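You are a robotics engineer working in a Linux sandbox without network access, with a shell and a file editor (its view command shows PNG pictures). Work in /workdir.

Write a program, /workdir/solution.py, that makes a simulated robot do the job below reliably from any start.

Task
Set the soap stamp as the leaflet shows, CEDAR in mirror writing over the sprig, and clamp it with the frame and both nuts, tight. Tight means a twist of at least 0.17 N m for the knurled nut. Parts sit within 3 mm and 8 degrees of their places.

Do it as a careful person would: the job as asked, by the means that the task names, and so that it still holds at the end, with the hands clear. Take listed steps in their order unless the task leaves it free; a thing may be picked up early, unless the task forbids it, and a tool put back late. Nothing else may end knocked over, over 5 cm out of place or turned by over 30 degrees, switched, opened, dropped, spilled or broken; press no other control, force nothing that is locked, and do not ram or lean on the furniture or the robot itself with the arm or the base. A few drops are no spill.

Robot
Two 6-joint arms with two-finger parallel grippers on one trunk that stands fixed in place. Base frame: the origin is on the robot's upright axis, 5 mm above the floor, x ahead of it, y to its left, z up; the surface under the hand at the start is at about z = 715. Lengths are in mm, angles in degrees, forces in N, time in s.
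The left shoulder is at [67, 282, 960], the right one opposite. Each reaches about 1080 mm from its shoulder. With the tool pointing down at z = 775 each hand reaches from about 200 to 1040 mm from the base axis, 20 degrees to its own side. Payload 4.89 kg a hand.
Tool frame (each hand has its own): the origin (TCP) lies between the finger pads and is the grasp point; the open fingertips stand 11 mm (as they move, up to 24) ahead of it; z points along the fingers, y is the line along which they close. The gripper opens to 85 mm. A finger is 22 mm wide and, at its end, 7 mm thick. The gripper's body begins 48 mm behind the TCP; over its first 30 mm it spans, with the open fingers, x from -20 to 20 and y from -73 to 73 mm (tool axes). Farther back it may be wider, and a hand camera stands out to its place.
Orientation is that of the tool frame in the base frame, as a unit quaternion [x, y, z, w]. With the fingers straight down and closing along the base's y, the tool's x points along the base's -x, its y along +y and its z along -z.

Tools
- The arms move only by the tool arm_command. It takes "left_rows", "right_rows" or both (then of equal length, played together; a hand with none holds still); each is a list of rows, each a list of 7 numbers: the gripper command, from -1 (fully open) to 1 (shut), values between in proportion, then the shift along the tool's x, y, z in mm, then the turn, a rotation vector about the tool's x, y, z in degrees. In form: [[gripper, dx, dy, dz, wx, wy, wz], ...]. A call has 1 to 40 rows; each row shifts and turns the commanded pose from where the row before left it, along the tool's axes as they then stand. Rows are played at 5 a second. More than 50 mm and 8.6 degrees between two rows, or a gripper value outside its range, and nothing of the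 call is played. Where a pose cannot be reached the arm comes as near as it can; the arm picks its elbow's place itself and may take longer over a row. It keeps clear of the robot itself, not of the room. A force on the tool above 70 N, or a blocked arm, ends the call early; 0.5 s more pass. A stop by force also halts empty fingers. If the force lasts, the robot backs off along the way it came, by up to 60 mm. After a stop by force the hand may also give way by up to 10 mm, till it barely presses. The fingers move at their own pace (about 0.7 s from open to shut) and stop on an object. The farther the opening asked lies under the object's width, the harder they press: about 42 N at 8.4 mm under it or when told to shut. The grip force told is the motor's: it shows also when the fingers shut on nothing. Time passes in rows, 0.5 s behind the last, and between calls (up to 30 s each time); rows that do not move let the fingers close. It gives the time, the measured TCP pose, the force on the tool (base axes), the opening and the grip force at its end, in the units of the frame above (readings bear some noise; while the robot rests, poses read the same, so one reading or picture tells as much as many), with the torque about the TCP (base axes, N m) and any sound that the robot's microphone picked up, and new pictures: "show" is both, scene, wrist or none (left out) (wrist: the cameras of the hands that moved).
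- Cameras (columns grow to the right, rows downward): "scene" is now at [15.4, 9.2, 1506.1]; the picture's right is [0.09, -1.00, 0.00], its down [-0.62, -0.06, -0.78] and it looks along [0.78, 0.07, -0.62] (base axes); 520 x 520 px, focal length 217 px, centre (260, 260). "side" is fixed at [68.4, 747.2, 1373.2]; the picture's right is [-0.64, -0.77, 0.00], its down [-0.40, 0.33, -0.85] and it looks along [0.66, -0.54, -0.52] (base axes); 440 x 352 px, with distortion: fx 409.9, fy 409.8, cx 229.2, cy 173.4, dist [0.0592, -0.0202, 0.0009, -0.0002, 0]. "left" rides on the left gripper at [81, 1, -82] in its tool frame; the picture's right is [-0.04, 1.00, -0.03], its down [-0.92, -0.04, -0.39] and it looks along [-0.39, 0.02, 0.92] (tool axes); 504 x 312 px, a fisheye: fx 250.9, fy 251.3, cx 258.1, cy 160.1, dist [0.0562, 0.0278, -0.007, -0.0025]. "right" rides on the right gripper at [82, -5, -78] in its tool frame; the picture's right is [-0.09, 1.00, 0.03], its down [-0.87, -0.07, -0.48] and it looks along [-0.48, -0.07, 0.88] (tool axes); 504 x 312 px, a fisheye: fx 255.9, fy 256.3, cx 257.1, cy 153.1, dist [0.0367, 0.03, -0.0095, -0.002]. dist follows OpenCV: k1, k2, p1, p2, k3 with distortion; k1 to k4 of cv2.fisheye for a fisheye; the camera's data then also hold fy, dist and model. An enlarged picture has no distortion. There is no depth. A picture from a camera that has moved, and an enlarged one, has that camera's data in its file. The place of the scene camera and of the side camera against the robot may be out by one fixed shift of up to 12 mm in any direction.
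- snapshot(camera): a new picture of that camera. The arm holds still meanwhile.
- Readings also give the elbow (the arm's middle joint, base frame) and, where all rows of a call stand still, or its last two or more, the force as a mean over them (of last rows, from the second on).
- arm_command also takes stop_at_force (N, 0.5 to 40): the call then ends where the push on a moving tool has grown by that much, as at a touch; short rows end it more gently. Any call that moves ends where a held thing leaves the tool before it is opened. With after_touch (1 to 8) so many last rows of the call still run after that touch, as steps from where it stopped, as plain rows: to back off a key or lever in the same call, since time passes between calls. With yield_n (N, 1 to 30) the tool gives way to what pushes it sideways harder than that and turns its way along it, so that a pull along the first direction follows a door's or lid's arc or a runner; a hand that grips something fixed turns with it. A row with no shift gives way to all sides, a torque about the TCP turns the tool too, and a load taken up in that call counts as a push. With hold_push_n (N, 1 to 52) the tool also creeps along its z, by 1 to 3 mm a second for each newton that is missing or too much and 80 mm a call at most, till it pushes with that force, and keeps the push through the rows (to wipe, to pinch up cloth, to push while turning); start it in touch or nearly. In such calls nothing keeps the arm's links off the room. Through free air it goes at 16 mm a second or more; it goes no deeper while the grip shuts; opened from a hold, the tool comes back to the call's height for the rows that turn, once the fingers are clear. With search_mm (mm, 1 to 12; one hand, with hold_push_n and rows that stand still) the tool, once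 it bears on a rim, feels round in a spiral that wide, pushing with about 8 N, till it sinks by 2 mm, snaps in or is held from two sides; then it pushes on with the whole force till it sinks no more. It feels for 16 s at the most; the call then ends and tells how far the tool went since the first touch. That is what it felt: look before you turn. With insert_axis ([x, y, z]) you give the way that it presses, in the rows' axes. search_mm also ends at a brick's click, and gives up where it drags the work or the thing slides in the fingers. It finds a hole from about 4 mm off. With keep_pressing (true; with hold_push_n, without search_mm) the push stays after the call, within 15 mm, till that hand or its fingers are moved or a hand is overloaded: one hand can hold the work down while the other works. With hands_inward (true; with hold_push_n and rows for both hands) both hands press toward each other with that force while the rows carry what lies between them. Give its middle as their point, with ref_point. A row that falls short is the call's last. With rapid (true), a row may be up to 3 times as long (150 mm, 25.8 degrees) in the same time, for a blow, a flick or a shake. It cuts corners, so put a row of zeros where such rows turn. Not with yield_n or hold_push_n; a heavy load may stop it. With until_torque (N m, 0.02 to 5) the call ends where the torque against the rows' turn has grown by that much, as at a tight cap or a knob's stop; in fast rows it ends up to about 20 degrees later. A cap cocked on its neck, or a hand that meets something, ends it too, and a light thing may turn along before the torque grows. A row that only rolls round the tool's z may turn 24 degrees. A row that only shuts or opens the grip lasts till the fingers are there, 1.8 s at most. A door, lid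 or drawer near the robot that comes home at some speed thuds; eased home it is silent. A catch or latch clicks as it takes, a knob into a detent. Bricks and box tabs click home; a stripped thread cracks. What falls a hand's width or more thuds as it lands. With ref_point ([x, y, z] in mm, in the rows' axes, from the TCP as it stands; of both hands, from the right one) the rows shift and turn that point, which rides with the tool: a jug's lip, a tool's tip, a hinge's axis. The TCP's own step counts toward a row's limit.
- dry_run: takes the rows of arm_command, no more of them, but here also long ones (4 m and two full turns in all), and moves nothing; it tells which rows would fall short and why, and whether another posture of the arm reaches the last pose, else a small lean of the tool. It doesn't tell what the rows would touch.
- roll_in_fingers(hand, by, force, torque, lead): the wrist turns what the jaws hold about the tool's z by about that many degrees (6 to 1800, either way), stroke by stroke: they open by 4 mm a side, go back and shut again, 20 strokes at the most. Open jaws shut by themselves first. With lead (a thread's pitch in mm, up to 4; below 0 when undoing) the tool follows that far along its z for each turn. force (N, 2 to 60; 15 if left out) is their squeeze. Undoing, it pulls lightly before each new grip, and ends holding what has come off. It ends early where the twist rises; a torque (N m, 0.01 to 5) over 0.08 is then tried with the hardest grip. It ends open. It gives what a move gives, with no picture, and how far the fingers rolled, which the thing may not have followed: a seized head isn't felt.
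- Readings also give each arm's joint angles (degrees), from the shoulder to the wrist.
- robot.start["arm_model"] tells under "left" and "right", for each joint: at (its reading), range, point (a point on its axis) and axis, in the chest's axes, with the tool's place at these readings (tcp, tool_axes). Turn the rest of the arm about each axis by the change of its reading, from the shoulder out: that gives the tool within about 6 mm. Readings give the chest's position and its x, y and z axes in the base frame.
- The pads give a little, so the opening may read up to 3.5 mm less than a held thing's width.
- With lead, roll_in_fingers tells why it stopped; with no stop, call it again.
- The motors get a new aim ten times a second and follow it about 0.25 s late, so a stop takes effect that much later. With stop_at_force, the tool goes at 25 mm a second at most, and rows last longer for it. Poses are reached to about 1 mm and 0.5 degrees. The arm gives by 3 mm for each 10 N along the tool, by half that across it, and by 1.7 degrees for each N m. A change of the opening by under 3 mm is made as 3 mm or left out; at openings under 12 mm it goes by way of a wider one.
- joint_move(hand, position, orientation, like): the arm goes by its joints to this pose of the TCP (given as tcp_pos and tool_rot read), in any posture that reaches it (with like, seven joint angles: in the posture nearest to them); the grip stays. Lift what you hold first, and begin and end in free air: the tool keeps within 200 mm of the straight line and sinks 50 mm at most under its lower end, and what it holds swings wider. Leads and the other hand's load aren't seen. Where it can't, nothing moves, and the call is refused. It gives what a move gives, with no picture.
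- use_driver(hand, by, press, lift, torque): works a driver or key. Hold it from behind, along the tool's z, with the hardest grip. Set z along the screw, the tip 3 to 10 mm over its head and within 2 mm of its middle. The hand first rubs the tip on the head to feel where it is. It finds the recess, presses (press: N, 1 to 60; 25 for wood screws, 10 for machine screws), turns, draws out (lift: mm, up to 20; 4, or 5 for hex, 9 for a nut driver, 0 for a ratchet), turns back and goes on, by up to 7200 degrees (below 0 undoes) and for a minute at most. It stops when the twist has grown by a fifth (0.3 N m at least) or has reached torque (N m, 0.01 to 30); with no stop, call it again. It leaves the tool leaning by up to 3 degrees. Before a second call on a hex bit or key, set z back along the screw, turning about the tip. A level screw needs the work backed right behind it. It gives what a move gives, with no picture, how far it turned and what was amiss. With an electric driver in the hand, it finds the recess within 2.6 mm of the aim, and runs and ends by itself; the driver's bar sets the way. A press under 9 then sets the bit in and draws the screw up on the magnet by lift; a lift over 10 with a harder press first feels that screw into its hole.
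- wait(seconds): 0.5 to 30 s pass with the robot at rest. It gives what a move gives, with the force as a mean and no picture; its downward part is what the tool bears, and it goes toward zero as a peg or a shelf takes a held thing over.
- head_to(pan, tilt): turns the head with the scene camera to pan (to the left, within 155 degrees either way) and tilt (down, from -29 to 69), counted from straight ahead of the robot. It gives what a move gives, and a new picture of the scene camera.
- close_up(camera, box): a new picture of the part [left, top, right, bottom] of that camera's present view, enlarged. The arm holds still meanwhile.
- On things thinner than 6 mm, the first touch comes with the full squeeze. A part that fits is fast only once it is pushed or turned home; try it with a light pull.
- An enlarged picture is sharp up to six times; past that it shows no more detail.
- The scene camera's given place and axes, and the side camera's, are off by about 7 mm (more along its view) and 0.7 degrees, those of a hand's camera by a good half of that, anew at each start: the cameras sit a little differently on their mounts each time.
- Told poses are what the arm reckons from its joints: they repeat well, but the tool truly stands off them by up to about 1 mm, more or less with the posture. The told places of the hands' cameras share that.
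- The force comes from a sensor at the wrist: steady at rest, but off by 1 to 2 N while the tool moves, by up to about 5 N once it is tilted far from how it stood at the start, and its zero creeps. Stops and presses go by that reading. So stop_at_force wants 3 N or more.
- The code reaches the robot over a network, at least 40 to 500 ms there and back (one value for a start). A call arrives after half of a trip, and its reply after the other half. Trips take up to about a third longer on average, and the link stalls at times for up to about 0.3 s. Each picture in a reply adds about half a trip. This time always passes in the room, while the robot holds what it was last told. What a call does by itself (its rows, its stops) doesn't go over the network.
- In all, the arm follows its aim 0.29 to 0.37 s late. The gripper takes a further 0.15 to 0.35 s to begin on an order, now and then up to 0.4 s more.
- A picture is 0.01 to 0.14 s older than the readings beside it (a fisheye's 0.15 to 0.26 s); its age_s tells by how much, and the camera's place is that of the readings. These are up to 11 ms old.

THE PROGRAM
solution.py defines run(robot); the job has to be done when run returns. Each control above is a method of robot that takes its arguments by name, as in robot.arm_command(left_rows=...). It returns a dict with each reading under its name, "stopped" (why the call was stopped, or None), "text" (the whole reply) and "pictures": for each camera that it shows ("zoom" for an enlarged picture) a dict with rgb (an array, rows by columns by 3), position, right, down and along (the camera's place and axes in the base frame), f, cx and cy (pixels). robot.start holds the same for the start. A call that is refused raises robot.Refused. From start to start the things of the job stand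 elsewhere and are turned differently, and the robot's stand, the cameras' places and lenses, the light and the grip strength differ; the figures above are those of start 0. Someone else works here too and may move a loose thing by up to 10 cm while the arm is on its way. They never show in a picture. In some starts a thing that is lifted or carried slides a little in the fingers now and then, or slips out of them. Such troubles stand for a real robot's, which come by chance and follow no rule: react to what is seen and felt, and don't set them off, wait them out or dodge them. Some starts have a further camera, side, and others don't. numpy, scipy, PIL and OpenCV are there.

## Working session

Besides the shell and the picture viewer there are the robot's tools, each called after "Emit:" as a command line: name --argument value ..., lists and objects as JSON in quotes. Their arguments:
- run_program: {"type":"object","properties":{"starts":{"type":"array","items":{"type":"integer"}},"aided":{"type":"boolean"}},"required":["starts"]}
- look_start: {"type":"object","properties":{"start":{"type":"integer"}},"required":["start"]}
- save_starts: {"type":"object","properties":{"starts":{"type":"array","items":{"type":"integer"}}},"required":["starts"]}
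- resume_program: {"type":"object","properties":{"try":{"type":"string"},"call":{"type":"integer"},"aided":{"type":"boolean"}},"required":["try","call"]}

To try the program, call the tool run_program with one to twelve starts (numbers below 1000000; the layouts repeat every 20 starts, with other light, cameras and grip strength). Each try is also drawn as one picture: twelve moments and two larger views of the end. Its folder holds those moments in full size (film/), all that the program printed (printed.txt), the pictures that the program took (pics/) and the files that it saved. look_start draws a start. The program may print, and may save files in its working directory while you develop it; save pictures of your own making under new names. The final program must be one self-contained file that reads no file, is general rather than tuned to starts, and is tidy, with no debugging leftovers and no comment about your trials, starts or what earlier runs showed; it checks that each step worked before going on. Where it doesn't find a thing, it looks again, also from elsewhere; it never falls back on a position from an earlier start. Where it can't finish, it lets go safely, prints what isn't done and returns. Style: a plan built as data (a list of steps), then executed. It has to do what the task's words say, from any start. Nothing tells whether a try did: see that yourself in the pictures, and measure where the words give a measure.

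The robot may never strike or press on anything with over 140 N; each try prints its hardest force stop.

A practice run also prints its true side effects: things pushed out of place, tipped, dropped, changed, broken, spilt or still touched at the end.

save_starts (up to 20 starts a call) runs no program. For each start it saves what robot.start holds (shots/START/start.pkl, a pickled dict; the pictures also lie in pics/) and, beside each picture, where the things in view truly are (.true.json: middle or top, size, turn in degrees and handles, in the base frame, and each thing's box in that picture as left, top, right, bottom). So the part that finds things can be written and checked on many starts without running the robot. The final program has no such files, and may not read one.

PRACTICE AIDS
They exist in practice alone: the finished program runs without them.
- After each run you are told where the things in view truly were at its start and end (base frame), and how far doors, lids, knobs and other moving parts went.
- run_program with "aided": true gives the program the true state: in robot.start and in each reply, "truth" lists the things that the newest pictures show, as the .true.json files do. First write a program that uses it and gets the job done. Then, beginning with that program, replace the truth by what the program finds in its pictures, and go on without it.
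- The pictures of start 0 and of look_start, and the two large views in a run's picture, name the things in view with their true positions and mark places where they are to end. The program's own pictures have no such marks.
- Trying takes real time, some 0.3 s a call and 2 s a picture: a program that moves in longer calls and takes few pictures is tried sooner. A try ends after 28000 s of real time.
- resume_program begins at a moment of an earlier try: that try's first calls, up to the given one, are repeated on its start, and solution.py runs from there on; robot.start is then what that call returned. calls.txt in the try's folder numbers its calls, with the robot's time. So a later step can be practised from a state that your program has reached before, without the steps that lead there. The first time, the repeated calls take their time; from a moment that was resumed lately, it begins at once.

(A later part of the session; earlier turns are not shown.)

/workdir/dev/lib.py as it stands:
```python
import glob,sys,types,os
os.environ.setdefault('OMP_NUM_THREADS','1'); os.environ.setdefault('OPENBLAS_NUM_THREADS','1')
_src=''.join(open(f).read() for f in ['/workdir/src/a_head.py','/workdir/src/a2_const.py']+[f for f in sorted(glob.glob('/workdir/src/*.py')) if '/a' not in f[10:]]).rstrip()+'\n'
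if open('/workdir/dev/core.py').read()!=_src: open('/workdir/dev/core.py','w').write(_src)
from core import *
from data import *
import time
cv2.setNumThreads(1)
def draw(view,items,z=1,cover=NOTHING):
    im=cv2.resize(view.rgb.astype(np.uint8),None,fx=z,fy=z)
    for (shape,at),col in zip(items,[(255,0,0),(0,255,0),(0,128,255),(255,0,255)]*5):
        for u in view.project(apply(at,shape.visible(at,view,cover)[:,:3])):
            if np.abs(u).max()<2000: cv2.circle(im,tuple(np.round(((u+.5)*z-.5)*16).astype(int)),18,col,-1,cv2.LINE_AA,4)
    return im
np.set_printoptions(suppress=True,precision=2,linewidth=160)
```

```bash
cd /workdir && cat src/h_job.py && cat dev/x.py && cat dev/ev.py
```

```text
# ---------------------------------------------------------------- handling

def straddle(bench, part, move):
    """Brings the open fingers round a part, after a last look that it still lies there."""
    arm = move.arm
    bench.travel(arm, arm.within_reach(backed(part.at @ move.grip.tool, 40)))
    view = arm.close_up(part.points, 10)
    cover = arm.fingers() + bench.obstacles(without=part).near(part.place, 100)
    part.at, share = fit(part.shape, part.at, [view], 2, (1, 1, 0.03, 0.03, 0.03, 0.5), cover)
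    if share < 0.58:
        raise Mishap(f"the {part.shape.kind} is no longer where it was")
    tool = part.at @ move.grip.tool
    arm.set_fingers(move.opening)
    for distance, stride in ((22, 4), (0, 2)):
        if arm.follow([backed(tool, distance)], stride, stop_at_force=6):
            break
    if length(difference(arm.tool, tool)[:3]) > 3:
        bench.misses.append(tool)
        raise Mishap(f"the fingers did not get round the {part.shape.kind}")


def take(bench, part, move):
    """Grips a loose part and lifts it."""
    arm, grip = move.arm, move.grip
    straddle(bench, part, move)
    arm.set_fingers(grip.width - 10)
    if not -4.5 < arm.gap - grip.width < 2:
        bench.misses.append(arm.tool)
        raise Mishap(f"the fingers did not shut squarely on the {part.shape.kind}")
    bench.loose.remove(part)
    miss = difference(arm.tool, part.at @ grip.tool)[:3] * [1, 0, 1]
    arm.load = Thing(part.shape, shift(*miss) @ inverse(grip.tool), part.name)
    arm.follow([arm.within_reach(backed(arm.tool, 25))], stride=5, pause=0)
    check_hold(move)


def check_hold(move):
    if move.arm.gap < move.grip.width - 5:
        move.arm.lose_load()


def let_go(arm):
    """Opens the fingers a little and draws the hand back."""
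    arm.load = None
    arm.set_fingers(max(arm.opening, arm.gap + RELEASE * (arm.gap > arm.opening + 2)))
    arm.follow([arm.within_reach(backed(arm.tool, 30))], stride=6)


def sight_load(bench, arm):
    """Measures how the part lies in the fingers, with both hands' cameras and against the holder."""
    other, part, fingers = bench.other(arm), arm.load.moved(arm.tool), arm.fingers()
    between, cover = (part.place + bench.holder.place) / 2, fingers + part.solid

    def insight(bearing):
        eye = other.camera_at(other.viewpoint(between, heading(between - other.base) + bearing, 55, 330))[:3, 3]
        rays = unit(np.array([eye, arm.camera_at(arm.tool)[:3, 3]]) - part.place)
        return np.mean(~cover.hides(part.points, eye)) * length(np.cross(*rays))

    bearing = max(np.array([-15, 5, 25, 45]) * np.sign(arm.base[1]), key=insight)
    side = bench.look(other, between, 110, bearing, 55, 330, alone=False)
    own = arm.close_up(np.vstack([part.points, bench.holder.points]), 12)
    views = [side, own] if len(part.shape.visible(part.at, side, fingers)) > 18 else [own]
    for view in views:
        bench.anchor(view, cover + solid_of(bench.stamp.values()))
    at, share = refit_held(arm.load.moved(arm.tool), bench.scale, views, arm.tool, arm.fingers())
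    if share < 0.5:
        raise Mishap(f"the {part.shape.kind} is not seen in the fingers")
    arm.load.at = inverse(arm.tool) @ at


def free_spot(bench, without=None):
    """The emptiest place on the table in front of the board, where both arms reach well."""
    spots = apply(bench.table, [[x, -220, 0] for x in range(-160, 161, 20)])
    loose = solid_of(part for part in bench.loose if part is not without)
    return spots[np.argmax(np.minimum(loose.distance(spots), 150) - np.abs(spots[:, 1]) / 20)]


def stages(part):
    """Sets of attitudes in which a part may be put down for a new grip, the most useful set first."""
    def turned(*tips):
        return turns([(tip, 360) for tip in tips], 20)

    as_it_is = turned(pose(part.at[:3, :3]))
    if part.shape.kind in ("nut", "frame"):
        return [turned(turn(), turn(x=180)), as_it_is]
    lying = turned(turn(y=90), turn(y=-90), turn(x=98), turn(x=-98))
    facing_the_robot = [attitude for attitude in lying if attitude[0, 2] < -0.7]
    return [turned(turn()), facing_the_robot, lying, as_it_is]


def resting(shape, spot, attitudes):
    """The poses in which a shape rests on a spot in these attitudes."""
    return [shift(*spot - UP * apply(attitude, shape.points)[:, 2].min()) @ attitude for attitude in attitudes]


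def put_down(bench, arm, tool):
    """Carries the held part over a place, lowers it till it touches and lets go."""
    bench.travel(arm, shift(z=18) @ tool)
    arm.follow([shift(z=-16) @ tool], stride=1, stop_at_force=4)
    let_go(arm)


def drag_clear(bench, part):
    """Draws a part into the open with the fingertips. Gives the place where it should be then."""
    arm, tool, pull = choose_drag(bench, part)
    bench.travel(arm, arm.within_reach(shift(z=30) @ tool))
    arm.set_fingers(0)
    bench.loose.remove(part)
    if not arm.follow([shift(z=10) @ tool, shift(z=-8) @ tool], stride=1, stop_at_force=4):
        raise Mishap(f"the {part.shape.kind} is not felt where it is seen")
    pressed = shift(z=-2) @ arm.tool
    arm.follow([pressed, shift(*pull) @ pressed], stride=2, stop_at_force=22)
    arm.follow([arm.within_reach(shift(z=30) @ arm.tool)], stride=6)
    return part.place + pull


def restage(bench, part):
    """Puts a part down where both hands get at it well, the right way up if that can be done in one go."""
    kind, spot = part.shape.kind, free_spot(bench, part)
    moves = (choose_move(bench, part, resting(part.shape, spot + 0.8 * skew * UP, attitudes), LEANS, skew)
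             for skew in SKEWS for attitudes in stages(part))
    if move := next(filter(None, moves), None):
        take(bench, part, move)
        put_down(bench, move.arm, move.goal @ move.grip.tool)
    place = move.goal[:3, 3] if move else drag_clear(bench, part)
    if not bench.inspect(place, [kind]):
        raise Mishap(f"the {kind} is not where it was put")


def clear_holder(bench, wanted):
    """Takes the topmost unwanted part off the holder. It may have hidden a seat, so the plan needs a fresh look."""
    above = box(85, 29, 80).moved(bench.holder.at)
    fallen = [part for part in bench.loose if part not in wanted and above.distance(part.points).min() < 0]
    if fallen:
        part = max(fallen, key=lambda part: part.points[:, 2].max())
        restage(bench, part)
        raise Mishap(f"a loose {part.shape.kind} lay on the holder")


def find(bench, seat):
    """A loose part for the seat, or else a block that may turn out to be it once it stands up."""
    def likely():
        return [part for part in bench.loose if part.shape is bench.shape_of(seat) and part.name in (seat.name, None)]

    if not likely():
        bench.take_stock()
        clear_holder(bench, likely())
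    if not likely():
        raise Mishap(f"the {seat.name} is not found")
    return min(likely(), key=lambda part: (part.name is None, length(part.place - bench.holder.place)))


def fetch(bench, seat, leans):
    """Takes the seat's part in a grip that serves to set it, regripping by way of the table if need be."""
    for regrips in range(7):
        part = find(bench, seat)
        move = part.name and choose_move(bench, part, equivalents(part.shape, bench.pose_of(seat)), leans)
        if move and (regrips or move.grip.merit > 0.4):
            take(bench, part, move)
            return move
        restage(bench, part)
    raise Mishap(f"no grip serves to set the {seat.name}")


def lower_in(bench, move, hover, gates, end, offset=0.0, push=9):
    """Lowers the held part from one height over its goal to another, so far off along the holder's x.

    It goes slowly through the gates, the heights at which it enters something.
    """
    arm, along = move.arm, bench.holder.at[:3, 0]

    def tool(height, aside=(0, 0)):
        return shift(*offset * along + [*aside, height]) @ move.goal @ inverse(arm.load.at)

    legs = [leg for gate in gates for leg in ((gate + 2.5, 4), (gate - 2, 1.2))] + [(end, 1.4)]
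    bench.travel(arm, arm.within_reach(tool(hover)))
    for aside in ((0, 0), (0, 0), (0.9, 0), (-0.9, 0), (0, 0.9), (0, -0.9)):
        check_hold(move)
        sight_load(bench, arm)
        if room(arm, tool(0), (move.grip.width,), bench.obstacles()) < -0.5 or arm.posture(tool(0))[1] < 0:
            raise Mishap("the part has slid too far in the fingers")
        for height, stride in legs:
            if arm.follow([tool(height, aside)], stride, stop_at_force=push):
                break
        check_hold(move)
        if arm.tool[2, 3] - tool(0)[2, 3] < max(end, 0) + 2.2:
            return
        arm.follow([shift(z=tool(hover)[2, 3] - arm.tool[2, 3]) @ arm.tool], stride=5, pause=3)
    raise Mishap("the part does not go into its seat")


def leave_in(bench, arm, seat):
    """Lets go of the part and makes sure that it is in its seat."""
    let_go(arm)
    bench.stamp[seat] = Thing(bench.shape_of(seat), bench.pose_of(seat), seat.name)
    bench.check_stamp(arm)
    if seat not in bench.stamp:
        raise Mishap(f"the {seat.name} is not seen in its seat")


def set_letter(bench, seat):
    """Lowers a letter into the row with a gap, then slides it up to its left neighbour if others follow."""
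    move = fetch(bench, seat, SETTING_LEANS)
    arm, last = move.arm, seat is ROW[-1]
    lower_in(bench, move, 42, (30, POCKET), 2.5, offset=1.1 if last else 3)
    if not last:
        arm.follow([shift(*-6 * bench.holder.at[:3, 0]) @ arm.aim], stride=0.5, stop_at_force=5)
    arm.follow([shift(z=-5) @ arm.aim], stride=0.8, stop_at_force=6)
    leave_in(bench, arm, seat)


def set_sprig(bench, seat):
    move = fetch(bench, seat, SETTING_LEANS)
    lower_in(bench, move, 42, (POCKET,), -1.5)
    leave_in(bench, move.arm, seat)


def lay_frame(bench, seat):
    move = fetch(bench, seat, SETTING_LEANS)
    lower_in(bench, move, 36, (22,), -1.5, push=5.5)
    leave_in(bench, move.arm, seat)


def start_nut(bench, seat):
    """Gets the fingers round a nut on the seat's stud, setting one there unless it stands there already."""
    if seat in bench.stamp:
        nut = bench.stamp[seat]
        nut.at = shift(z=nut.place[2] - bench.pose_of(seat)[2, 3]) @ bench.pose_of(seat)
        move = choose_move(bench, nut, [nut.at], SCREWING_LEANS)
        if not move:
            raise Mishap("no grip gets at the nut on its stud")
        straddle(bench, nut, move)
    else:
        move = fetch(bench, seat, SCREWING_LEANS)
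        rise = (STUD_TOP - POCKET) * bench.scale
        lower_in(bench, move, rise + 14, (rise,), rise - 3.7)
        move.arm.load = None
    return move


def run_down(bench, move):
    """Rolls a nut down its stud, with the fingertips just clear of the frame. Gives the twist that it has met."""
    arm, width = move.arm, move.grip.width
    tips = arm.spheres(arm.tool, width)[:, 2].min()
    deep = shift(z=bench.holder.place[2] + POCKET * bench.scale + 3 - tips) @ arm.tool
    arm.screw(360, TIGHT)
    for _ in range(7):
        arm.set_fingers(width + RELEASE)
        arm.follow([deep], stride=1.5, stop_at_force=5)
        if arm.screw(540, TIGHT):
            return FIRM if arm.screw(50, FIRM) else TIGHT
    return 0.0


def pull_up(bench, arm, seat, cant):
    """Turns a nut on with a fingertip's edge pressed across its top, which needs no grip. Gives the twist."""
    top = bench.pose_of(seat)[:3, 3] + NUT / 2 * bench.scale * UP
    swing = arm.posture(shift(*top) @ DOWN)[0][0]
    touch = shift(*top) @ turn(z=swing + 8) @ turn(x=cant, y=-5) @ turn(z=90) @ DOWN @ shift(z=-fingertip(0))
    arm.set_fingers(0)
    bench.travel(arm, shift(z=14) @ touch)
    if not arm.follow([shift(z=-5) @ touch], stride=1, stop_at_force=5):
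        raise Mishap("the nut is not felt on its stud")
    twist = arm.press_and_turn(top)
    arm.follow([arm.within_reach(shift(z=45) @ arm.tool)], stride=5)
    return twist


def screw_nut(bench, seat):
    """Starts a nut on its stud and runs it down tight. Where the pinch is weak, a pressed fingertip helps out."""
    move = start_nut(bench, seat)
    twist = run_down(bench, move)
    leave_in(bench, move.arm, seat)
    if bench.stamp[seat].place[2] > bench.pose_of(seat)[2, 3] + 1.5:
        raise Mishap("the nut is not down on the frame")
    if twist < FIRM:
        pulled_up = any(pull_up(bench, move.arm, seat, cant) > TIGHT for cant in (-0.7, -1.5, 0.3))
        bench.check_stamp(move.arm)
        if twist < TIGHT and not pulled_up:
            raise Mishap("the nut does not tighten")


# ---------------------------------------------------------------- the plan

@dataclass(frozen=True)
class Step:
    title: str
    action: object
    seat: Seat = None


PLAN = [
    Step("measure the holder", lambda bench, _: bench.measure()),
    *(Step(f"set the letter {seat.name}", set_letter, seat) for seat in ROW),
    Step("set the sprig", set_sprig, SPRIG),
    Step("lay the frame on", lay_frame, FRAME),
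    *(Step(f"screw the {side} nut tight", screw_nut, seat) for side, seat in NUTS.items()),
]


def pending(bench, finished):
    """The steps that are left. A filled seat speaks for itself, but not for a nut's tightness."""
    def holds(step):
        felt = step in finished or step.action in (set_letter, set_sprig, lay_frame)
        return felt and (step.seat is None or step.seat in bench.stamp)

    return [step for step in PLAN if not holds(step)]


def free_hands(bench):
    """Puts down what a hand still holds and draws both hands back."""
    for arm in bench.arms:
        if arm.load and arm.gap > arm.opening + 3:
            arm.follow([arm.within_reach(shift(z=40) @ arm.tool)], stride=6)
            points = apply(arm.tool, arm.load.points)
            lowest = np.r_[points.mean(0)[:2], points[:, 2].min()]
            put_down(bench, arm, shift(*free_spot(bench) - lowest) @ arm.tool)
        elif arm.opening < FULL_OPENING:
            let_go(arm)


def recover(bench):
    """Frees the hands and forgets where the parts were, so that they are looked for afresh."""
    free_hands(bench)
    bench.loose = []
    if bench.shapes:
        bench.check_stamp(bench.nearest_arm(bench.holder.place))


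def attempt(title, action, bench, *arguments):
    """Does an action and tells whether it worked. No trouble of any kind may leave the hands in the work."""
    try:
        action(bench, *arguments)
    except Exception as trouble:
        print(f"{title}: {trouble}")
        return False
    return True


def run(robot):
    bench, finished, mishaps = Bench(robot), set(), 0
    while mishaps < PATIENCE and (steps := pending(bench, finished)):
        step = steps[0]
        if attempt(step.title, step.action, bench, step.seat):
            finished.add(step)
            print("done:", step.title)
        else:
            mishaps += 1
            if not any(attempt("recover", recover, bench) for _ in range(3)):
                break
    attempt("free the hands", free_hands, bench)
    attempt("park the hands", Bench.park, bench, *bench.arms)
    for step in pending(bench, finished):
        print("not done:", step.title)

_DROPS = {'frame': [(35, 0, 0), (8, 6, 12), (0, -10, 30)], 'nut': [(-8, 13, 0), (5, -14, 0), (20, -3, 0), (42, 10, 0)]}
_li = lower_in
def lower_in(b, m, *a, **k):
    kind = m.arm.load.shape.kind
    if not _DROPS.get(kind): return _li(b, m, *a, **k)
    x, y, yaw = _DROPS[kind].pop(0)
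    b.travel(m.arm, shift(*apply(b.holder.at, [x, y, 42])) @ turn(z=yaw) @ pose(m.goal[:3, :3]) @ m.grip.tool)
    m.arm.load = None; m.arm.set_fingers(85)
    raise Mishap('TEST DROP %s call %d' % ((x, y, yaw), _N[0]))
def _t(b, _):
    for s in (FRAME, *NUTS.values()): del b.stamp[s]
PLAN.insert(1, Step('t', _t))
PATIENCE = 24
"""python ev.py RUN ev ev ... [z=1] [crop=1] -> pics/m.png"""
from lib import *
import sys
def trace(run):
    d=pickle.load(open(sorted(glob.glob('/workdir/runs/*%s/trace.pkl'%run))[-1],'rb')); return d
def getview(d,n,cam=None):
    p=dict(d['pics'][n]); p['rgb']=cv2.imdecode(p['rgb'],1); v=View(p,p['error'])
    if cam is not None: v.camera=cam
    return v
def event(d,k):
    e=d['events'][k]
    return Shape(e['kind'],Boxes(*e['solid']),e['edges']),e['at'],[getview(d,n,c) for n,c in e['views']],Boxes(*e['cover']),e
if __name__=='__main__':
    o=dict(a.split('=') for a in sys.argv[2:] if '=' in a)
    d=trace(sys.argv[1]); ims=[]
    for k in [a for a in sys.argv[2:] if '=' not in a]:
        if k[0]=='p': ims.append(getview(d,int(k[1:])).rgb); continue
        sh,at,views,cover,e=event(d,int(k))
        for v in views:
            if 'crop' in o:
                u=v.project(apply(at,sh.points)); c=(u.min(0)+u.max(0))/2; h=(u.max(0)-u.min(0)).max()*float(o['crop'])/2
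                z=max(1,round(250/h)); im=draw(v,[(sh,at)],z,cover)
                ims.append(cv2.getRectSubPix(im,(500,500),tuple(float(x) for x in c*z)))
            else: ims.append(draw(v,[(sh,at)],1,cover))
    show(ims,cols=int(o.get('cols',4)),size=int(o.get('size',0)) or None)
```

```bash
cd /workdir && cat src/d_vision.py && cat src/a2_const.py
```

```text
# ---------------------------------------------------------------- pictures

DIRECTIONS = 12


def camera_pose(picture):
    axes = np.column_stack([picture["right"], picture["down"], picture["along"]])
    return pose(Rotation.from_matrix(axes).as_matrix(), picture["position"])


def picture_box(lens, camera, points, margin):
    """The part of a camera's full picture that shows the points and a margin around them."""
    seen = np.atleast_2d(apply(inverse(camera), points))
    flat = seen[:, :2] / np.maximum(seen[:, 2:], 20)
    low, high = flat.min(0), flat.max(0)
    half = (high - low).max() / 2 + margin / max(seen[:, 2].mean(), 20)
    rim = (low + high) / 2 + half * np.array([[-1, 0], [1, 0], [0, -1], [0, 1]])
    if lens.get("model") == "fisheye":
        rim = cv2.fisheye.distortPoints(rim[None], np.eye(3), np.array(lens["dist"], float))[0]
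    rim = rim * lens["f"] + [lens["cx"], lens["cy"]]
    size = np.array(lens["rgb"].shape[1::-1])
    return np.r_[np.clip(rim.min(0), 0, size - 30), np.clip(rim.max(0), 30, size)].tolist()


def blur(image, sigma):
    return cv2.GaussianBlur(image, (0, 0), sigma)


def sample(image, pixels, how=cv2.INTER_LINEAR):
    pixels = pixels.astype(np.float32)
    return cv2.remap(image, pixels[..., 0], pixels[..., 1], how, borderMode=cv2.BORDER_CONSTANT)


def slopes(image):
    return [cv2.Scharr(image, -1, *order, scale=1 / 32) for order in ((1, 0), (0, 1))]


def evidence(strength):
    """Maps an edge's strength, in units of the grain, to a vote between 0 and 1."""
    return 1 - np.exp(-np.maximum(strength - 0.7, 0) / 3)


class View:
    """An enlarged, undistorted picture with the pose of its camera."""

    def __init__(self, picture, camera_error):
        self.told = camera_pose(picture)
        self.camera = self.told @ camera_error
        self.focal, self.centre = picture["f"], np.array([picture["cx"], picture["cy"]])
        self.rgb = blur(picture["rgb"].astype(np.float32), 0.7)
        self.size = np.array(self.rgb.shape[1::-1])
        red, green, blue = np.moveaxis(self.rgb, 2, 0)
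        grey = (red + green + blue) / 3
        light = blur(grey, 4)[..., None] + 40
        opponents = np.dstack([grey, red - green, green - blue])
        fine = [slope / light for slope in slopes(opponents)]
        grain = np.median(np.hypot(*fine), axis=(0, 1)) + np.float32([0.004, 0.002, 0.002])
        self.slopes = [slope / grain for slope in fine]
        self.shading = length(np.hypot(*slopes(blur(opponents, 3.5))) / light / grain)
        self.maps = {}

    @property
    def eye(self):
        return self.camera[:3, 3]

    def pixels(self, seen):
        return seen[..., :2] / np.maximum(seen[..., 2:], 1) * self.focal + self.centre

    def project(self, points):
        return self.pixels(apply(inverse(self.camera), points))

    def shows(self, pixels, border=4):
        return ((pixels > border) & (pixels < self.size - 1 - border)).all(-1)

    def magnification(self, point):
        return self.focal / max(apply(inverse(self.camera), point)[2], 20)

    def trace(self, edges, in_camera):
        """Pixels and unit normals of edge samples."""
        pixels = self.pixels(apply(in_camera, edges[:, :3]))
        ahead = self.pixels(apply(in_camera, edges[:, :3] + 0.1 * edges[:, 3:]))
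        return pixels, unit(ahead - pixels)[:, ::-1] * [1, -1]

    def nearest_edges(self, pixels, normals, reach):
        """For each sample, the offset along its normal to the likeliest edge, and that edge's vote."""
        offsets = np.arange(-2.5 * reach - 1, 2.5 * reach + 1.1, max(0.25, reach / 20))
        spots = pixels[:, None] + offsets[None, :, None] * normals[:, None]
        along = normals[:, None, ::-1] * [1, -1]
        across, down = (sum(sample(slope, spots + step * along, cv2.INTER_CUBIC) for step in (-2, 0, 2)) / 3
                        for slope in self.slopes)
        strength = crispness(across, down, normals[:, None, None, 0], normals[:, None, None, 1],
                             sample(self.shading, spots))
        peak = (strength >= np.roll(strength, 1, 1)) & (strength > np.roll(strength, -1, 1))
        merit = peak * np.maximum(strength, 0) ** 0.6 * np.exp(-0.5 * (offsets / reach) ** 2)
        best = merit.argmax(1)
        return offsets[best], evidence((strength * peak)[np.arange(len(best)), best])

    def edge_maps(self, cell):
        """Votes for an edge of each direction nearby, on a grid of cells so many pixels wide."""
        if cell in self.maps:
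            return self.maps[cell]
        maps = []
        spread = cv2.getStructuringElement(cv2.MORPH_ELLIPSE, (2 * int(cell * 0.7) + 1,) * 2)
        for angle in np.arange(DIRECTIONS, dtype=np.float32) * np.pi / DIRECTIONS:
            votes = blur(evidence(crispness(*self.slopes, np.cos(angle), np.sin(angle), self.shading)), 1)
            votes = cv2.resize(cv2.dilate(votes, spread), None, fx=1 / cell, fy=1 / cell,
                               interpolation=cv2.INTER_AREA)
            maps.append(blur(votes, 0.7) - 0.8 * blur(votes, 4))
        return self.maps.setdefault(cell, np.array(maps, np.float32))

    def brass(self, zoom):
        """How much each pixel looks like brass: a warmer yellow than its surroundings, near sharp edges."""
        def excess(tint):
            level = np.clip(80 + 160 * tint, 0, 255)
            return (level - cv2.medianBlur(level.astype(np.uint8), 2 * int(30 * zoom) + 1)) / 40

        red, green, blue = np.moveaxis(self.rgb + 12, 2, 0)
        yellowness, redness = 1 - blue / np.minimum(red, green), 1 - green / red
        warmth = excess(yellowness) + np.maximum(excess(redness), 0) * np.clip((yellowness - 0.5) / 0.075, 0, 2)
        sharp = blur(evidence(length(np.hypot(*self.slopes)) - self.shading), 5 * zoom)
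        return np.clip(warmth, 0, 1) * np.clip((sharp - 0.1) / 0.2, 0, 1)


def crispness(across, down, cos, sin, shading):
    """Strength of a sharp edge with the given normal; soft shadows and wood grain count for little."""
    return length(across * cos + down * sin) - 0.8 * length(across * sin - down * cos) - 0.8 * shading


class Glints:
    """A map over the table of the brass that one view shows and that nothing known explains."""
    CELL, HALF = 2.0, np.array([680, 400])

    def __init__(self, view, table):
        self.table, self.eye = table, apply(inverse(table), view.eye)
        x, y = np.meshgrid(*(np.arange(-half, half, self.CELL) for half in self.HALF))
        ground = apply(table, np.dstack([x, y, 0 * x]))
        pixels = view.project(ground)
        zoom = view.magnification(ground.reshape(-1, 3)[length(pixels - view.centre).argmin()])
        brass = sample(view.brass(min(zoom, 3)), pixels)
        bands = median_filter(brass, size=(1, 55))
        self.map = np.maximum(brass - bands, 0) * np.interp(y, [170, 210, 300], [1, 0.35, 0])

    def strike(self, points):
        """Strikes out what lies behind these points as the camera sees them."""
        rays = apply(inverse(self.table), points) - self.eye
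        ground = self.eye + rays * self.eye[2] / np.maximum(-rays[:, 2:], 20)
        outline = cv2.convexHull(np.round((ground[:, :2] + self.HALF) / self.CELL).astype(np.int32))
        cv2.fillConvexPoly(self.map, outline, 0)
        cv2.polylines(self.map, [outline], True, 0, 5)

    def strongest(self):
        """The strength of the strongest glint, and points down the camera's ray to it."""
        _, strength, _, cell = cv2.minMaxLoc(cv2.GaussianBlur(self.map, (0, 0), 3.5, sigmaY=6))
        ground = np.r_[np.multiply(cell, self.CELL) - self.HALF, 0]
        return strength, apply(self.table, ground + np.outer(np.arange(100, 0, -1) / self.eye[2], self.eye - ground))


# ---------------------------------------------------------------- finding and fitting shapes

def search(shape, views, attitudes, places, grain, keep, floor=0.0, cover=NOTHING):
    """Tries the shape in all attitudes at all places, which lie close together, but never under the floor.

    Gives the best (score, pose) pairs, one for each attitude at most.
    """
    middle = places.mean(0)
    prepared = []
    for view in views:
        cell = max(round(4 * grain * view.magnification(middle)) / 4, 1.0)
        spots = (view.project(places) + 0.5) / cell - 0.5
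        corner = np.floor(spots.min(0))
        columns, rows = np.round(spots - corner).astype(int).T
        size = (rows.max() + 1, columns.max() + 1)
        padded = np.pad(view.edge_maps(cell), ((0, 0), (size[0],) * 2, (size[1],) * 2))
        windows = np.lib.stride_tricks.sliding_window_view(padded, size, axis=(1, 2))
        prepared.append((view, cell, corner + size[::-1], windows, rows * size[1] + columns))
    found = []
    for attitude in attitudes:
        at = shift(*middle) @ attitude
        total = np.minimum(places[:, 2] + (shape.points @ attitude[2, :3]).min() - floor, 0)
        for view, cell, corner, windows, spots in prepared:
            pixels, normals = view.trace(shape.visible(at, view, cover), inverse(view.camera) @ at)
            columns, rows = np.round((pixels - view.project(middle)) / cell + corner).astype(int).T
            direction = np.round(heading(normals.T) / 180 * DIRECTIONS).astype(int) % DIRECTIONS
            votes = windows[direction, np.clip(rows, 0, windows.shape[1] - 1),
                            np.clip(columns, 0, windows.shape[2] - 1)]
            total = total + votes.mean(0).ravel()[spots] / len(views)
        found.append((total.max(), shift(*places[total.argmax()]) @ attitude))
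    return sorted(found, key=lambda item: -item[0])[:keep]


def grid(middle, reach, step):
    axes = [np.arange(-(r // step), r // step + 1) * step for r in reach]
    return np.stack(np.meshgrid(*axes), -1).reshape(-1, 3) + middle


def adjust(views, edges_in, in_camera, spreads, reaches):
    """Pull edge samples onto the pictures' edges by varying some parameters around zero.

    edges_in(values, view) gives the visible samples and in_camera(values, view) their transform.
    Gives the values and, for each view, the share of the samples that lie on an edge.
    """
    spreads = np.array(spreads, float)
    values = np.zeros(len(spreads))
    probes = np.diag(np.minimum(spreads, 1) * 0.01)
    for reach in reaches:
        system, wanted, shares = [np.diag(1 / spreads)], [-values / spreads], []
        for view in views:
            edges, transform = edges_in(values, view), in_camera(values, view)
            edges = edges[view.shows(view.trace(edges, transform)[0])]
            if len(edges) < 12:
                shares.append(0.0)
                continue
            pixels, normals = view.trace(edges, transform)
            width = max(reach * view.focal / apply(transform, edges[:, :3])[:, 2].mean(), 1.0)
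            offsets, votes = view.nearest_edges(pixels, normals, width)
            shares.append(np.mean(votes * np.exp(-0.25 * (offsets / width) ** 2)))
            moved = [view.pixels(apply(in_camera(values + probe, view), edges[:, :3])) for probe in probes]
            jacobian = ((np.array(moved) - pixels) * normals).sum(2).T / probes.diagonal()
            weights = np.sqrt(votes / (1 + (1.5 * offsets / width) ** 2)) / width
            system.append(jacobian * weights[:, None])
            wanted.append(offsets * weights)
        values = values + np.linalg.lstsq(np.vstack(system), np.concatenate(wanted), rcond=None)[0]
    return values, np.array(shares)


def narrowing(first, last=0.35):
    return [*np.geomspace(first, last, int(np.log(first / last) * 4) + 2), last, last]


def fit(shape, at, views, reach, spreads=(10, 10, 10, 20, 20, 20), cover=NOTHING, axes=np.eye(4)):
    """Refine a pose; spreads tell how far it may be off along and about the given axes.

    Gives the pose and the share of its edges that the pictures confirm.
    """
    pivot = pose(axes[:3, :3], at[:3, 3])
    rest = inverse(pivot) @ at
    values, shares = adjust(views, lambda v, view: shape.visible(pivot @ nudge(v) @ rest, view, cover),
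                            lambda v, view: inverse(view.camera) @ pivot @ nudge(v) @ rest,
                            spreads, narrowing(reach))
    return pivot @ nudge(values) @ rest, shares.mean()


def locate(shapes, views, attitudes, places, grain, keep=4, floor=0.0, **options):
    """The thing that matches the views best among these shapes, and the share of its edges seen."""
    fits = [(shape, *fit(shape, at, views, 1.2 * grain, **options)) for shape in shapes
            for _, at in search(shape, views, attitudes or RESTS[shape.kind], places, grain, keep, floor)]
    shape, at, share = max(fits, key=lambda item: item[2])
    return Thing(shape, at), share


def scan(shape, view, attitudes, middles, reach, grain):
    """The best (score, pose) within reach of each of the middles that the view shows, best first."""
    found = [search(shape, [view], attitudes, grid(middle, (reach, reach, 0), 0.8 * grain), grain, 1)[0]
             for middle in middles if view.shows(view.project(middle))]
    return sorted(found, key=lambda item: -item[0])


def turns(tips, step):
    """Attitudes made of each tipped pose and all turns about the upright within its period."""
    return [turn(z=angle) @ tip for tip, period in tips for angle in range(0, period, step)]


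BLOCK_RESTS = turns([(turn(), 180), (turn(x=180), 180), (turn(y=90), 360), (turn(x=98), 360),
                     (turn(y=18), 360), (turn(x=18), 360), (turn(x=78), 360), (turn(y=72), 360),
                     (turn(y=108), 360)], 6)
RESTS = {"letter": BLOCK_RESTS, "sprig": BLOCK_RESTS,
         "nut": turns([(turn(), 1), (turn(x=90), 180), (turn(x=18), 360), (turn(x=40), 360)], 10),
         "frame": turns([(turn(), 180), (turn(y=5), 360), (turn(x=12), 360)], 2)}
PROPPED = turns([(turn(y=pitch) @ turn(x=roll), 180) for pitch in range(-25, 26, 5) for roll in range(0, 180, 15)], 4)
ANY_WAY = [pose(axes) for axes in Rotation.random(5000, random_state=0).as_matrix()]


def around(at, spread, step):
    """Level attitudes whose heading lies near that of a pose."""
    return [turn(z=heading(at[:3, 0]) + angle) for angle in np.arange(-spread, spread + 1, step)]


def settled(thing):
    """The thing's pose with the noise taken out where it lies flat; a nut's y is made level."""
    at = thing.at.copy()
    upright = np.abs(at[2, :3]).argmax()
    axis = at[:3, upright] * np.sign(at[2, upright])
    if axis[2] > np.cos(np.radians(1 if thing.shape.kind == "frame" else 3)):
        at[:3, :3] = turn(*np.degrees(np.cross(axis, UP)))[:3, :3] @ at[:3, :3]
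    if thing.shape.kind in ("nut", "frame") and at[2, 2] < 0:
        at = at @ turn(x=180)
    return at @ turn(z=heading(at[2])) if thing.shape.kind == "nut" else at


def sign_match(name, at, scale, views, reach):
    """How well the marks on a block's face agree with a sign, from -1 to 1, and at which pose near this one."""
    cell, border = 0.2, round(reach / 0.2)
    half = np.array([112, 32] if name == "sprig" else [29, 42])
    face = grid([0, 0, FACE / cell], (*half + border, 0), 1).reshape(*2 * (half[::-1] + border) + 1, 3) * cell
    matches = []
    for view in views:
        eye = unit(apply(inverse(at), view.eye))
        drawn = np.zeros(2 * half[::-1] + 1, np.float32)
        for rise in np.linspace(0, RELIEF - FACE, 4):
            strokes = [(stroke - rise * eye[:2] / max(eye[2], 0.3)) / cell + half for stroke in SIGNS[name]]
            cv2.polylines(drawn, [stroke.round().astype(np.int32) for stroke in strokes], False, 1,
                          6 if name == "sprig" else 10)
        seen = sample(view.rgb, view.project(apply(at, face * scale)))
        yellow = seen[..., :2].mean(2) - 0.8 * seen[..., 2]
        matches.append(-cv2.matchTemplate(yellow, blur(drawn, 1.5), cv2.TM_CCOEFF_NORMED))
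    _, match, _, corner = cv2.minMaxLoc(np.mean(matches, 0))
    return match, at @ shift(*np.subtract(corner, border) * cell * scale)


def read_sign(block, scale, views, reach=0.2):
    """The block with its name and turned the right way round, where its sign is clear; else as it is."""
    names = ["sprig"] if block.shape.kind == "sprig" else [seat.name for seat in ROW]
    readings = sorted(((*sign_match(name, block.at @ turn(z=angle), scale, views, reach), name)
                       for name in names for angle in (0, 180)), key=lambda reading: -reading[0])
    match, at, name = readings[0]
    clear = tilt(at) < 45 and match > max(0.55, readings[1][0] + 0.04)
    return Thing(block.shape, at, name) if clear else block


def refit_held(part, scale, views, tool, fingers):
    """The pose of a held part, which may have slid between the pads, and the share of its edges seen."""
    def merit(result):
        marks = sign_match(part.name, result[0], scale, views[-1:], 0.6)[0] if part.name in SIGNS else 0
        return result[1] + 0.3 * marks - 0.005 * length(difference(part.at, result[0]))

    attitudes = [turn(*angle * tool[:3, 1]) @ pose(part.at[:3, :3]) for angle in range(-16, 17, 2)]
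    places = apply(pose(tool[:3, :3], part.place), grid([0, 0, 2], (8, 1, 9), 0.5))
    starts = [shift(z=sag) @ part.at for sag in (0, -3, -6)]
    starts += [at for _, at in search(part.shape, views, attitudes, places, 1.2, 6, cover=fingers)]
    return max((fit(part.shape, at, views, 1.5, (2, 1, 2, 0.1, 2, 0.2), fingers, tool) for at in starts), key=merit)


def calibrate(sightings, height=None):
    """Solves a hand camera's mounting error, the holder's pose and its scale from views of the holder.

    The sighting that agrees least is left out. The height, where given, is the one felt by touch.
    """
    guess = levelled(sightings[0][1].at)
    lift, firmness = (0, 0.01) if height is None else (height - guess[2, 3], 100)

    def unpack(values):
        return nudge(values[:6]), guess @ nudge([*values[6:9], 0, 0, values[9]]), 1 + values[10]

    def misfit(values, chosen):
        error, holder, scale = unpack(values)
        seen = [view.pixels(apply(inverse(view.told @ error) @ holder, HOLDER.points * scale))
                - view.project(thing.points) for view, thing in chosen]
        return np.r_[np.ravel(seen) / 6, values[:3] / 3, values[3:6] / 0.4, (values[8] - lift) * firmness]

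    solutions = [least_squares(misfit, np.zeros(11), args=(chosen,))
                 for chosen in itertools.combinations(sightings, len(sightings) - 1)]
    best = min(solutions, key=lambda solution: solution.cost)
    if best.cost > 60:
        raise Mishap("the views of the holder disagree")
    return unpack(best.x)

FULL_OPENING = 85.0
ROUGH_TABLE = 715.0             # where the search for the holder begins
SPARE_REACH = 3.0               # by which an arm stays short of its full stretch
PATIENCE = 20                   # mishaps before giving up
PITCH = 1.0                     # of the studs' thread

# Twists in N m. In a pinch the reading peaks over what the nut keeps, so TIGHT lies well over the 0.17 asked for.
TIGHT, FIRM = 0.26, 0.36

# Nominal sizes of the stamp; all of them are multiplied by one measured scale.
SCALES = (0.9, 0.93, 0.96, 0.99, 1.02, 1.05)
FACE, RELIEF = 13.7, 16.0       # a block's face and its raised sign, over the block's middle
STUD, STUD_TOP = 72.0, 17.5     # the studs, from the middle of the holder's top
POCKET = 8.0                    # depth of the holder's pockets, and the frame's thickness
NUT = 11.0                      # a nut's height
BOARD, TABLE = -20.3, -32.3     # the tops of board and table, from the holder's top

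# The strokes of each sign as it stands on its block when set, seen from above.
SIGNS = {
    "R": [[(3.4, -6.1), (3.4, 6.1), (-1.5, 6.1), (-3.4, 4.4), (-3.4, 1.2), (-1.5, -0.4), (3.4, -0.4)],
          [(-0.5, -0.4), (-3.6, -6.1)]],
    "A": [[(-3.7, -6.1), (0, 6.1), (3.7, -6.1)], [(-2.5, -2.2), (2.5, -2.2)]],
    "D": [[(3.4, 6.1), (-1, 6.1), (-3.6, 2.9), (-3.6, -2.9), (-1, -6.1), (3.4, -6.1), (3.4, 6.1)]],
    "E": [[(-3.5, 6.1), (3.3, 6.1), (3.3, -6.1), (-3.5, -6.1)], [(3.3, 0.3), (-1.8, 0.3)]],
    "C": [[(-3.4, 4.2), (-1.5, 6.1), (1.3, 6.1), (3.6, 3), (3.6, -3), (1.3, -6.1), (-1.5, -6.1), (-3.4, -4.2)]],
    "sprig": [[(-21, 0), (21, 0)]] + [[(7.3 - 6 * n, 5.6 - n / 3), (13 - 6 * n, 0), (7.3 - 6 * n, n / 3 - 5.6)]
                                      for n in range(5)],
}


@dataclass(frozen=True)
class Seat:
    """Where the middle of a part belongs, from the middle of the holder's top."""
    name: str
    place: tuple


ROW = [Seat(letter, (-27.0 + 13 * number, 13.3, 8)) for number, letter in enumerate(reversed("CEDAR"))]
SPRIG, FRAME = Seat("sprig", (0, -15.3, 8)), Seat("frame", (0, 0, 4))
NUTS = {side: Seat("nut", (x, 0, POCKET + NUT / 2)) for side, x in (("left", -STUD), ("right", STUD))}


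class Mishap(Exception):
    """Something went wrong that a fresh look and another try may mend."""
```

```bash
cd /workdir && wc runs/034_start314/trace.txt && grep -n "TEST DROP\|not found\|done" runs/034_start314/trace.txt | head -40; cat dev/trace.py
```

```text
  1621  17595 110948 runs/034_start314/trace.txt
2:   0    4 PRINT done: measure the holder
3:   0    4 PRINT done: t
64:  69  250 PRINT lay the frame on: TEST DROP (35, 0, 0) call 69
226: 274  780 PRINT lay the frame on: TEST DROP (8, 6, 12) call 274
280: 328  950 PRINT lay the frame on: TEST DROP (0, -10, 30) call 328
452: 545 1490 PRINT done: lay the frame on
462: 555 1527 PRINT screw the left nut tight: TEST DROP (-8, 13, 0) call 555
571: 727 1916 PRINT screw the left nut tight: TEST DROP (20, -3, 0) call 727
630: 846 2173 PRINT screw the left nut tight: the nut is not found
690: 964 2442 PRINT screw the left nut tight: the nut is not found
749:1083 2700 PRINT screw the left nut tight: the nut is not found
809:1201 2984 PRINT screw the left nut tight: the nut is not found
868:1321 3278 PRINT screw the left nut tight: the nut is not found
928:1440 3551 PRINT screw the left nut tight: the nut is not found
987:1560 3817 PRINT screw the left nut tight: the nut is not found
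1047:1679 4102 PRINT screw the left nut tight: the nut is not found
1107:1797 4379 PRINT screw the left nut tight: the nut is not found
1168:1918 4689 PRINT screw the left nut tight: the nut is not found
1259:2073 5125 PRINT screw the left nut tight: TEST DROP (42, 10, 0) call 2073
1441:2365 6127 PRINT done: screw the left nut tight
1486:2480 6386 PRINT screw the right nut tight: the nut is not found
1546:2599 6674 PRINT screw the right nut tight: the nut is not found
1606:2720 6960 PRINT screw the right nut tight: the nut is not found
1621:2725 6975 PRINT not done: screw the right nut tight


# ======== development tracing (not part of the final program)
import pickle, sys, time, traceback
np.set_printoptions(suppress=True, precision=2, linewidth=200)
_F = {}; _LOG = open('trace.txt', 'w'); _PICS = []; _EV = []; _T0 = time.time(); _N = [0]; _B = []
def log(*a):
    print('%4d %4.0f' % (_N[0], time.time() - _T0), *a, file=_LOG, flush=True)
def _six(at):
    if _B and _B[0].holder is not None: return difference(_B[0].holder.at, at)
    return difference(np.eye(4), at)
_vi = View.__init__
def _vinit(self, picture, error):
    _vi(self, picture, error); self.n = len(_PICS)
    _PICS.append(dict(picture, rgb=cv2.imencode('.png', picture['rgb'])[1], error=error, call=_N[0]))
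View.__init__ = _vinit
def _event(who, shape, at, views, share, cover=NOTHING, start=None):
    _EV.append(dict(who=who, kind=shape.kind, edges=shape.edges, solid=(shape.solid.poses, shape.solid.halves), at=at, start=start, share=share,
                    views=[(v.n, v.camera.copy()) for v in views], cover=(cover.poses, cover.halves)))
    return 'ev%d' % (len(_EV) - 1)
_fit = fit
def fit(shape, at, views, reach, spreads=(10, 10, 10, 20, 20, 20), cover=NOTHING, axes=np.eye(4)):
    out = _fit(shape, at, views, reach, spreads, cover, axes)
    who = sys._getframe(1).f_code.co_name
    if who not in ('locate', '<listcomp>', '<genexpr>'):
        log('  fit', who, shape.kind, '%.2f' % out[1], 'moved', difference(at, out[0]), 'at', _six(out[0])[:3], _event(who, shape, out[0], views, out[1], cover, at))
    return out
_locate = locate
def locate(shapes, views, *a, **k):
    t, share = _locate(shapes, views, *a, **k)
    who = sys._getframe(1).f_code.co_name
    log('  locate', who, t.shape.kind, '%.2f' % share, _six(t.at), _event(who, t.shape, t.at, views, share, k.get('cover', NOTHING)))
    return t, share
_cm = choose_move; _ST = []
def choose_move(b, p, *a):
    _ST.append(dict(call=_N[0], scale=b.scale, holder=b.holder.at, leaflet=b.leaflet.at, loose=[(t.shape.kind, t.at, t.name) for t in b.loose],
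                    stamp=[(s.name, s.place, t.at) for s, t in b.stamp.items()]))
    return _cm(b, p, *a)
_rh = refit_held
def refit_held(part, scale, views, tool, fingers):
    out = _rh(part, scale, views, tool, fingers)
    log('  held', part.name, '%.2f' % out[1], len(views), 'moved', difference(part.at, out[0]), 'at', _six(out[0])[:3], _event('held', part.shape, out[0], views, out[1], fingers, part.at))
    return out
def _wrap(owner, name, after=None, before=None):
    get = (lambda: globals()[name]) if owner is None else (lambda: getattr(owner, name))
    try: f = get()
    except (KeyError, AttributeError): return
    def g(*a, **k):
        if before: log(name, before(*a, **k))
        t = time.time(); out = f(*a, **k)
        if after: log(' ', name, '->', after(out, *a), '(%.0fs)' % (time.time() - t))
        return out
    if owner is None: globals()[name] = g
    else: setattr(owner, name, g)
_wrap(Bench, '__init__', lambda o, b, *a: _B.append(b))
_wrap(None, 'calibrate', lambda o, *a: (difference(np.eye(4), o[0]), o[1][:3, 3], round(heading(o[1][:3, 0]), 2), round(o[2], 4)))
_wrap(Bench, 'feel_holder', lambda o, *a: o)
_wrap(Bench, 'inspect', lambda o, *a: o and (o.shape.kind, o.name, round(tilt(o.at))), lambda b, spot, kinds: (_six(shift(*spot))[:3], kinds))
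_wrap(Bench, 'overviews', None, lambda b, h: h)
_wrap(None, 'choose_move', lambda m, b, p, *a: m and (p.name, m.arm.side, 'grip', difference(DOWN, m.grip.tool), 'merit %.2f open +%.0f' % (m.grip.merit, m.opening - m.grip.width),
      'pick', m.arm.posture(p.at @ m.grip.tool)[0].round(), round(m.arm.posture(p.at @ m.grip.tool)[1]), 'put', m.arm.posture(m.goal @ m.grip.tool)[0].round(), round(m.arm.posture(m.goal @ m.grip.tool)[1])))
for _n in ('take', 'restage', 'lower_in', 'let_go', 'recover'): _wrap(None, _n, None, lambda *a, **k: '')
_TW = []
_wrap(None, 'pull_up', lambda o, *a: _TW.append('p%.2f' % o) or o)
_wrap(None, 'run_down', lambda o, *a: _TW.append(o) or o)
_sm = sign_match; _SM = []
def sign_match(name, *a):
    out = _sm(name, *a); _SM.append((round(out[0], 2), name)); return out
def _signs():
    out = sorted(_SM)[::-1][:2]; _SM.clear(); return ' '.join('%s%.2f' % (n[0], m) for m, n in out)
_wrap(Bench, 'check_stamp', lambda o, b, *a: [(s.name, difference(b.pose_of(s), p.at)[:3].round(1).tolist()) for s, p in b.stamp.items()][-3:])
_wrap(None, 'read_sign', lambda o, *a: (o.name, _signs()))
PATIENCE = 9
_follow = Arm.follow
def _f(self, path, *a, **k):
    out = _follow(self, path, *a, **k)
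    who = sys._getframe(1).f_code.co_name
    err = _six(self.tool)[:3] - _six(path[-1])[:3] if len(path) else np.zeros(3)
    if who != 'travel' or out or length(err) > 2.5:
        log('    move', who, self.side[0], 'at', _six(self.tool @ (self.load.at if self.load else np.eye(4)))[:3], 'err', err, 'F', _F[self.side], 'gap %.1f' % self.gap, (out or '')[8:].replace('the force on the tool changed by as much', 'FORCE')[:90])
    return out
Arm.follow = _f
class _Robot:
    def __init__(self, r): self._r = r
    def __getattr__(self, n):
        f = getattr(self._r, n)
        if n in ('start', 'Refused'): return f
        def g(**k):
            _N[0] += 1
            out = f(**k)
            for s in ('left', 'right'): _F[s] = np.array(out.get(s + '_wrist_force', _F.get(s)))
            if n == 'roll_in_fingers': log('    roll', k['by'], out['stopped'], out.get('fingers rolled'), out[k['hand'] + '_tcp_pos'], out[k['hand'] + '_moment'])
            for line in out['text'].splitlines():
                if not line.startswith(('left_', 'right_', 'chest', 'head pan', 'time_s', 'stopped', 'fingers rolled', 'strokes')) and 'joints allow' not in line and n in ('arm_command', 'roll_in_fingers'): log('    NOTE', line[:150])
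            return out
        return g
_attempt = attempt
def attempt(title, action, b, *a):
    def act(*a):
        try: action(*a)
        except Mishap: raise
        except Exception: print(traceback.format_exc()[-900:]); raise
    return _attempt(title, act, b, *a)
_print = print
def print(*a, **k):
    if 'file' in k or a[0] != 'done:': _print(*a, **k)
    if 'file' not in k: log('PRINT', *a)
_run = run
def run(robot):
    try: _run(_Robot(robot))
    except Exception: print(traceback.format_exc()[-900:])
    finally:
        pickle.dump(dict(pics=_PICS, events=_EV, states=_ST), open('trace.pkl', 'wb'))
        _print('twists', *_TW, 'calls', _N[0], 'pictures', len(_PICS), 'cpu %.0f' % time.process_time())
```

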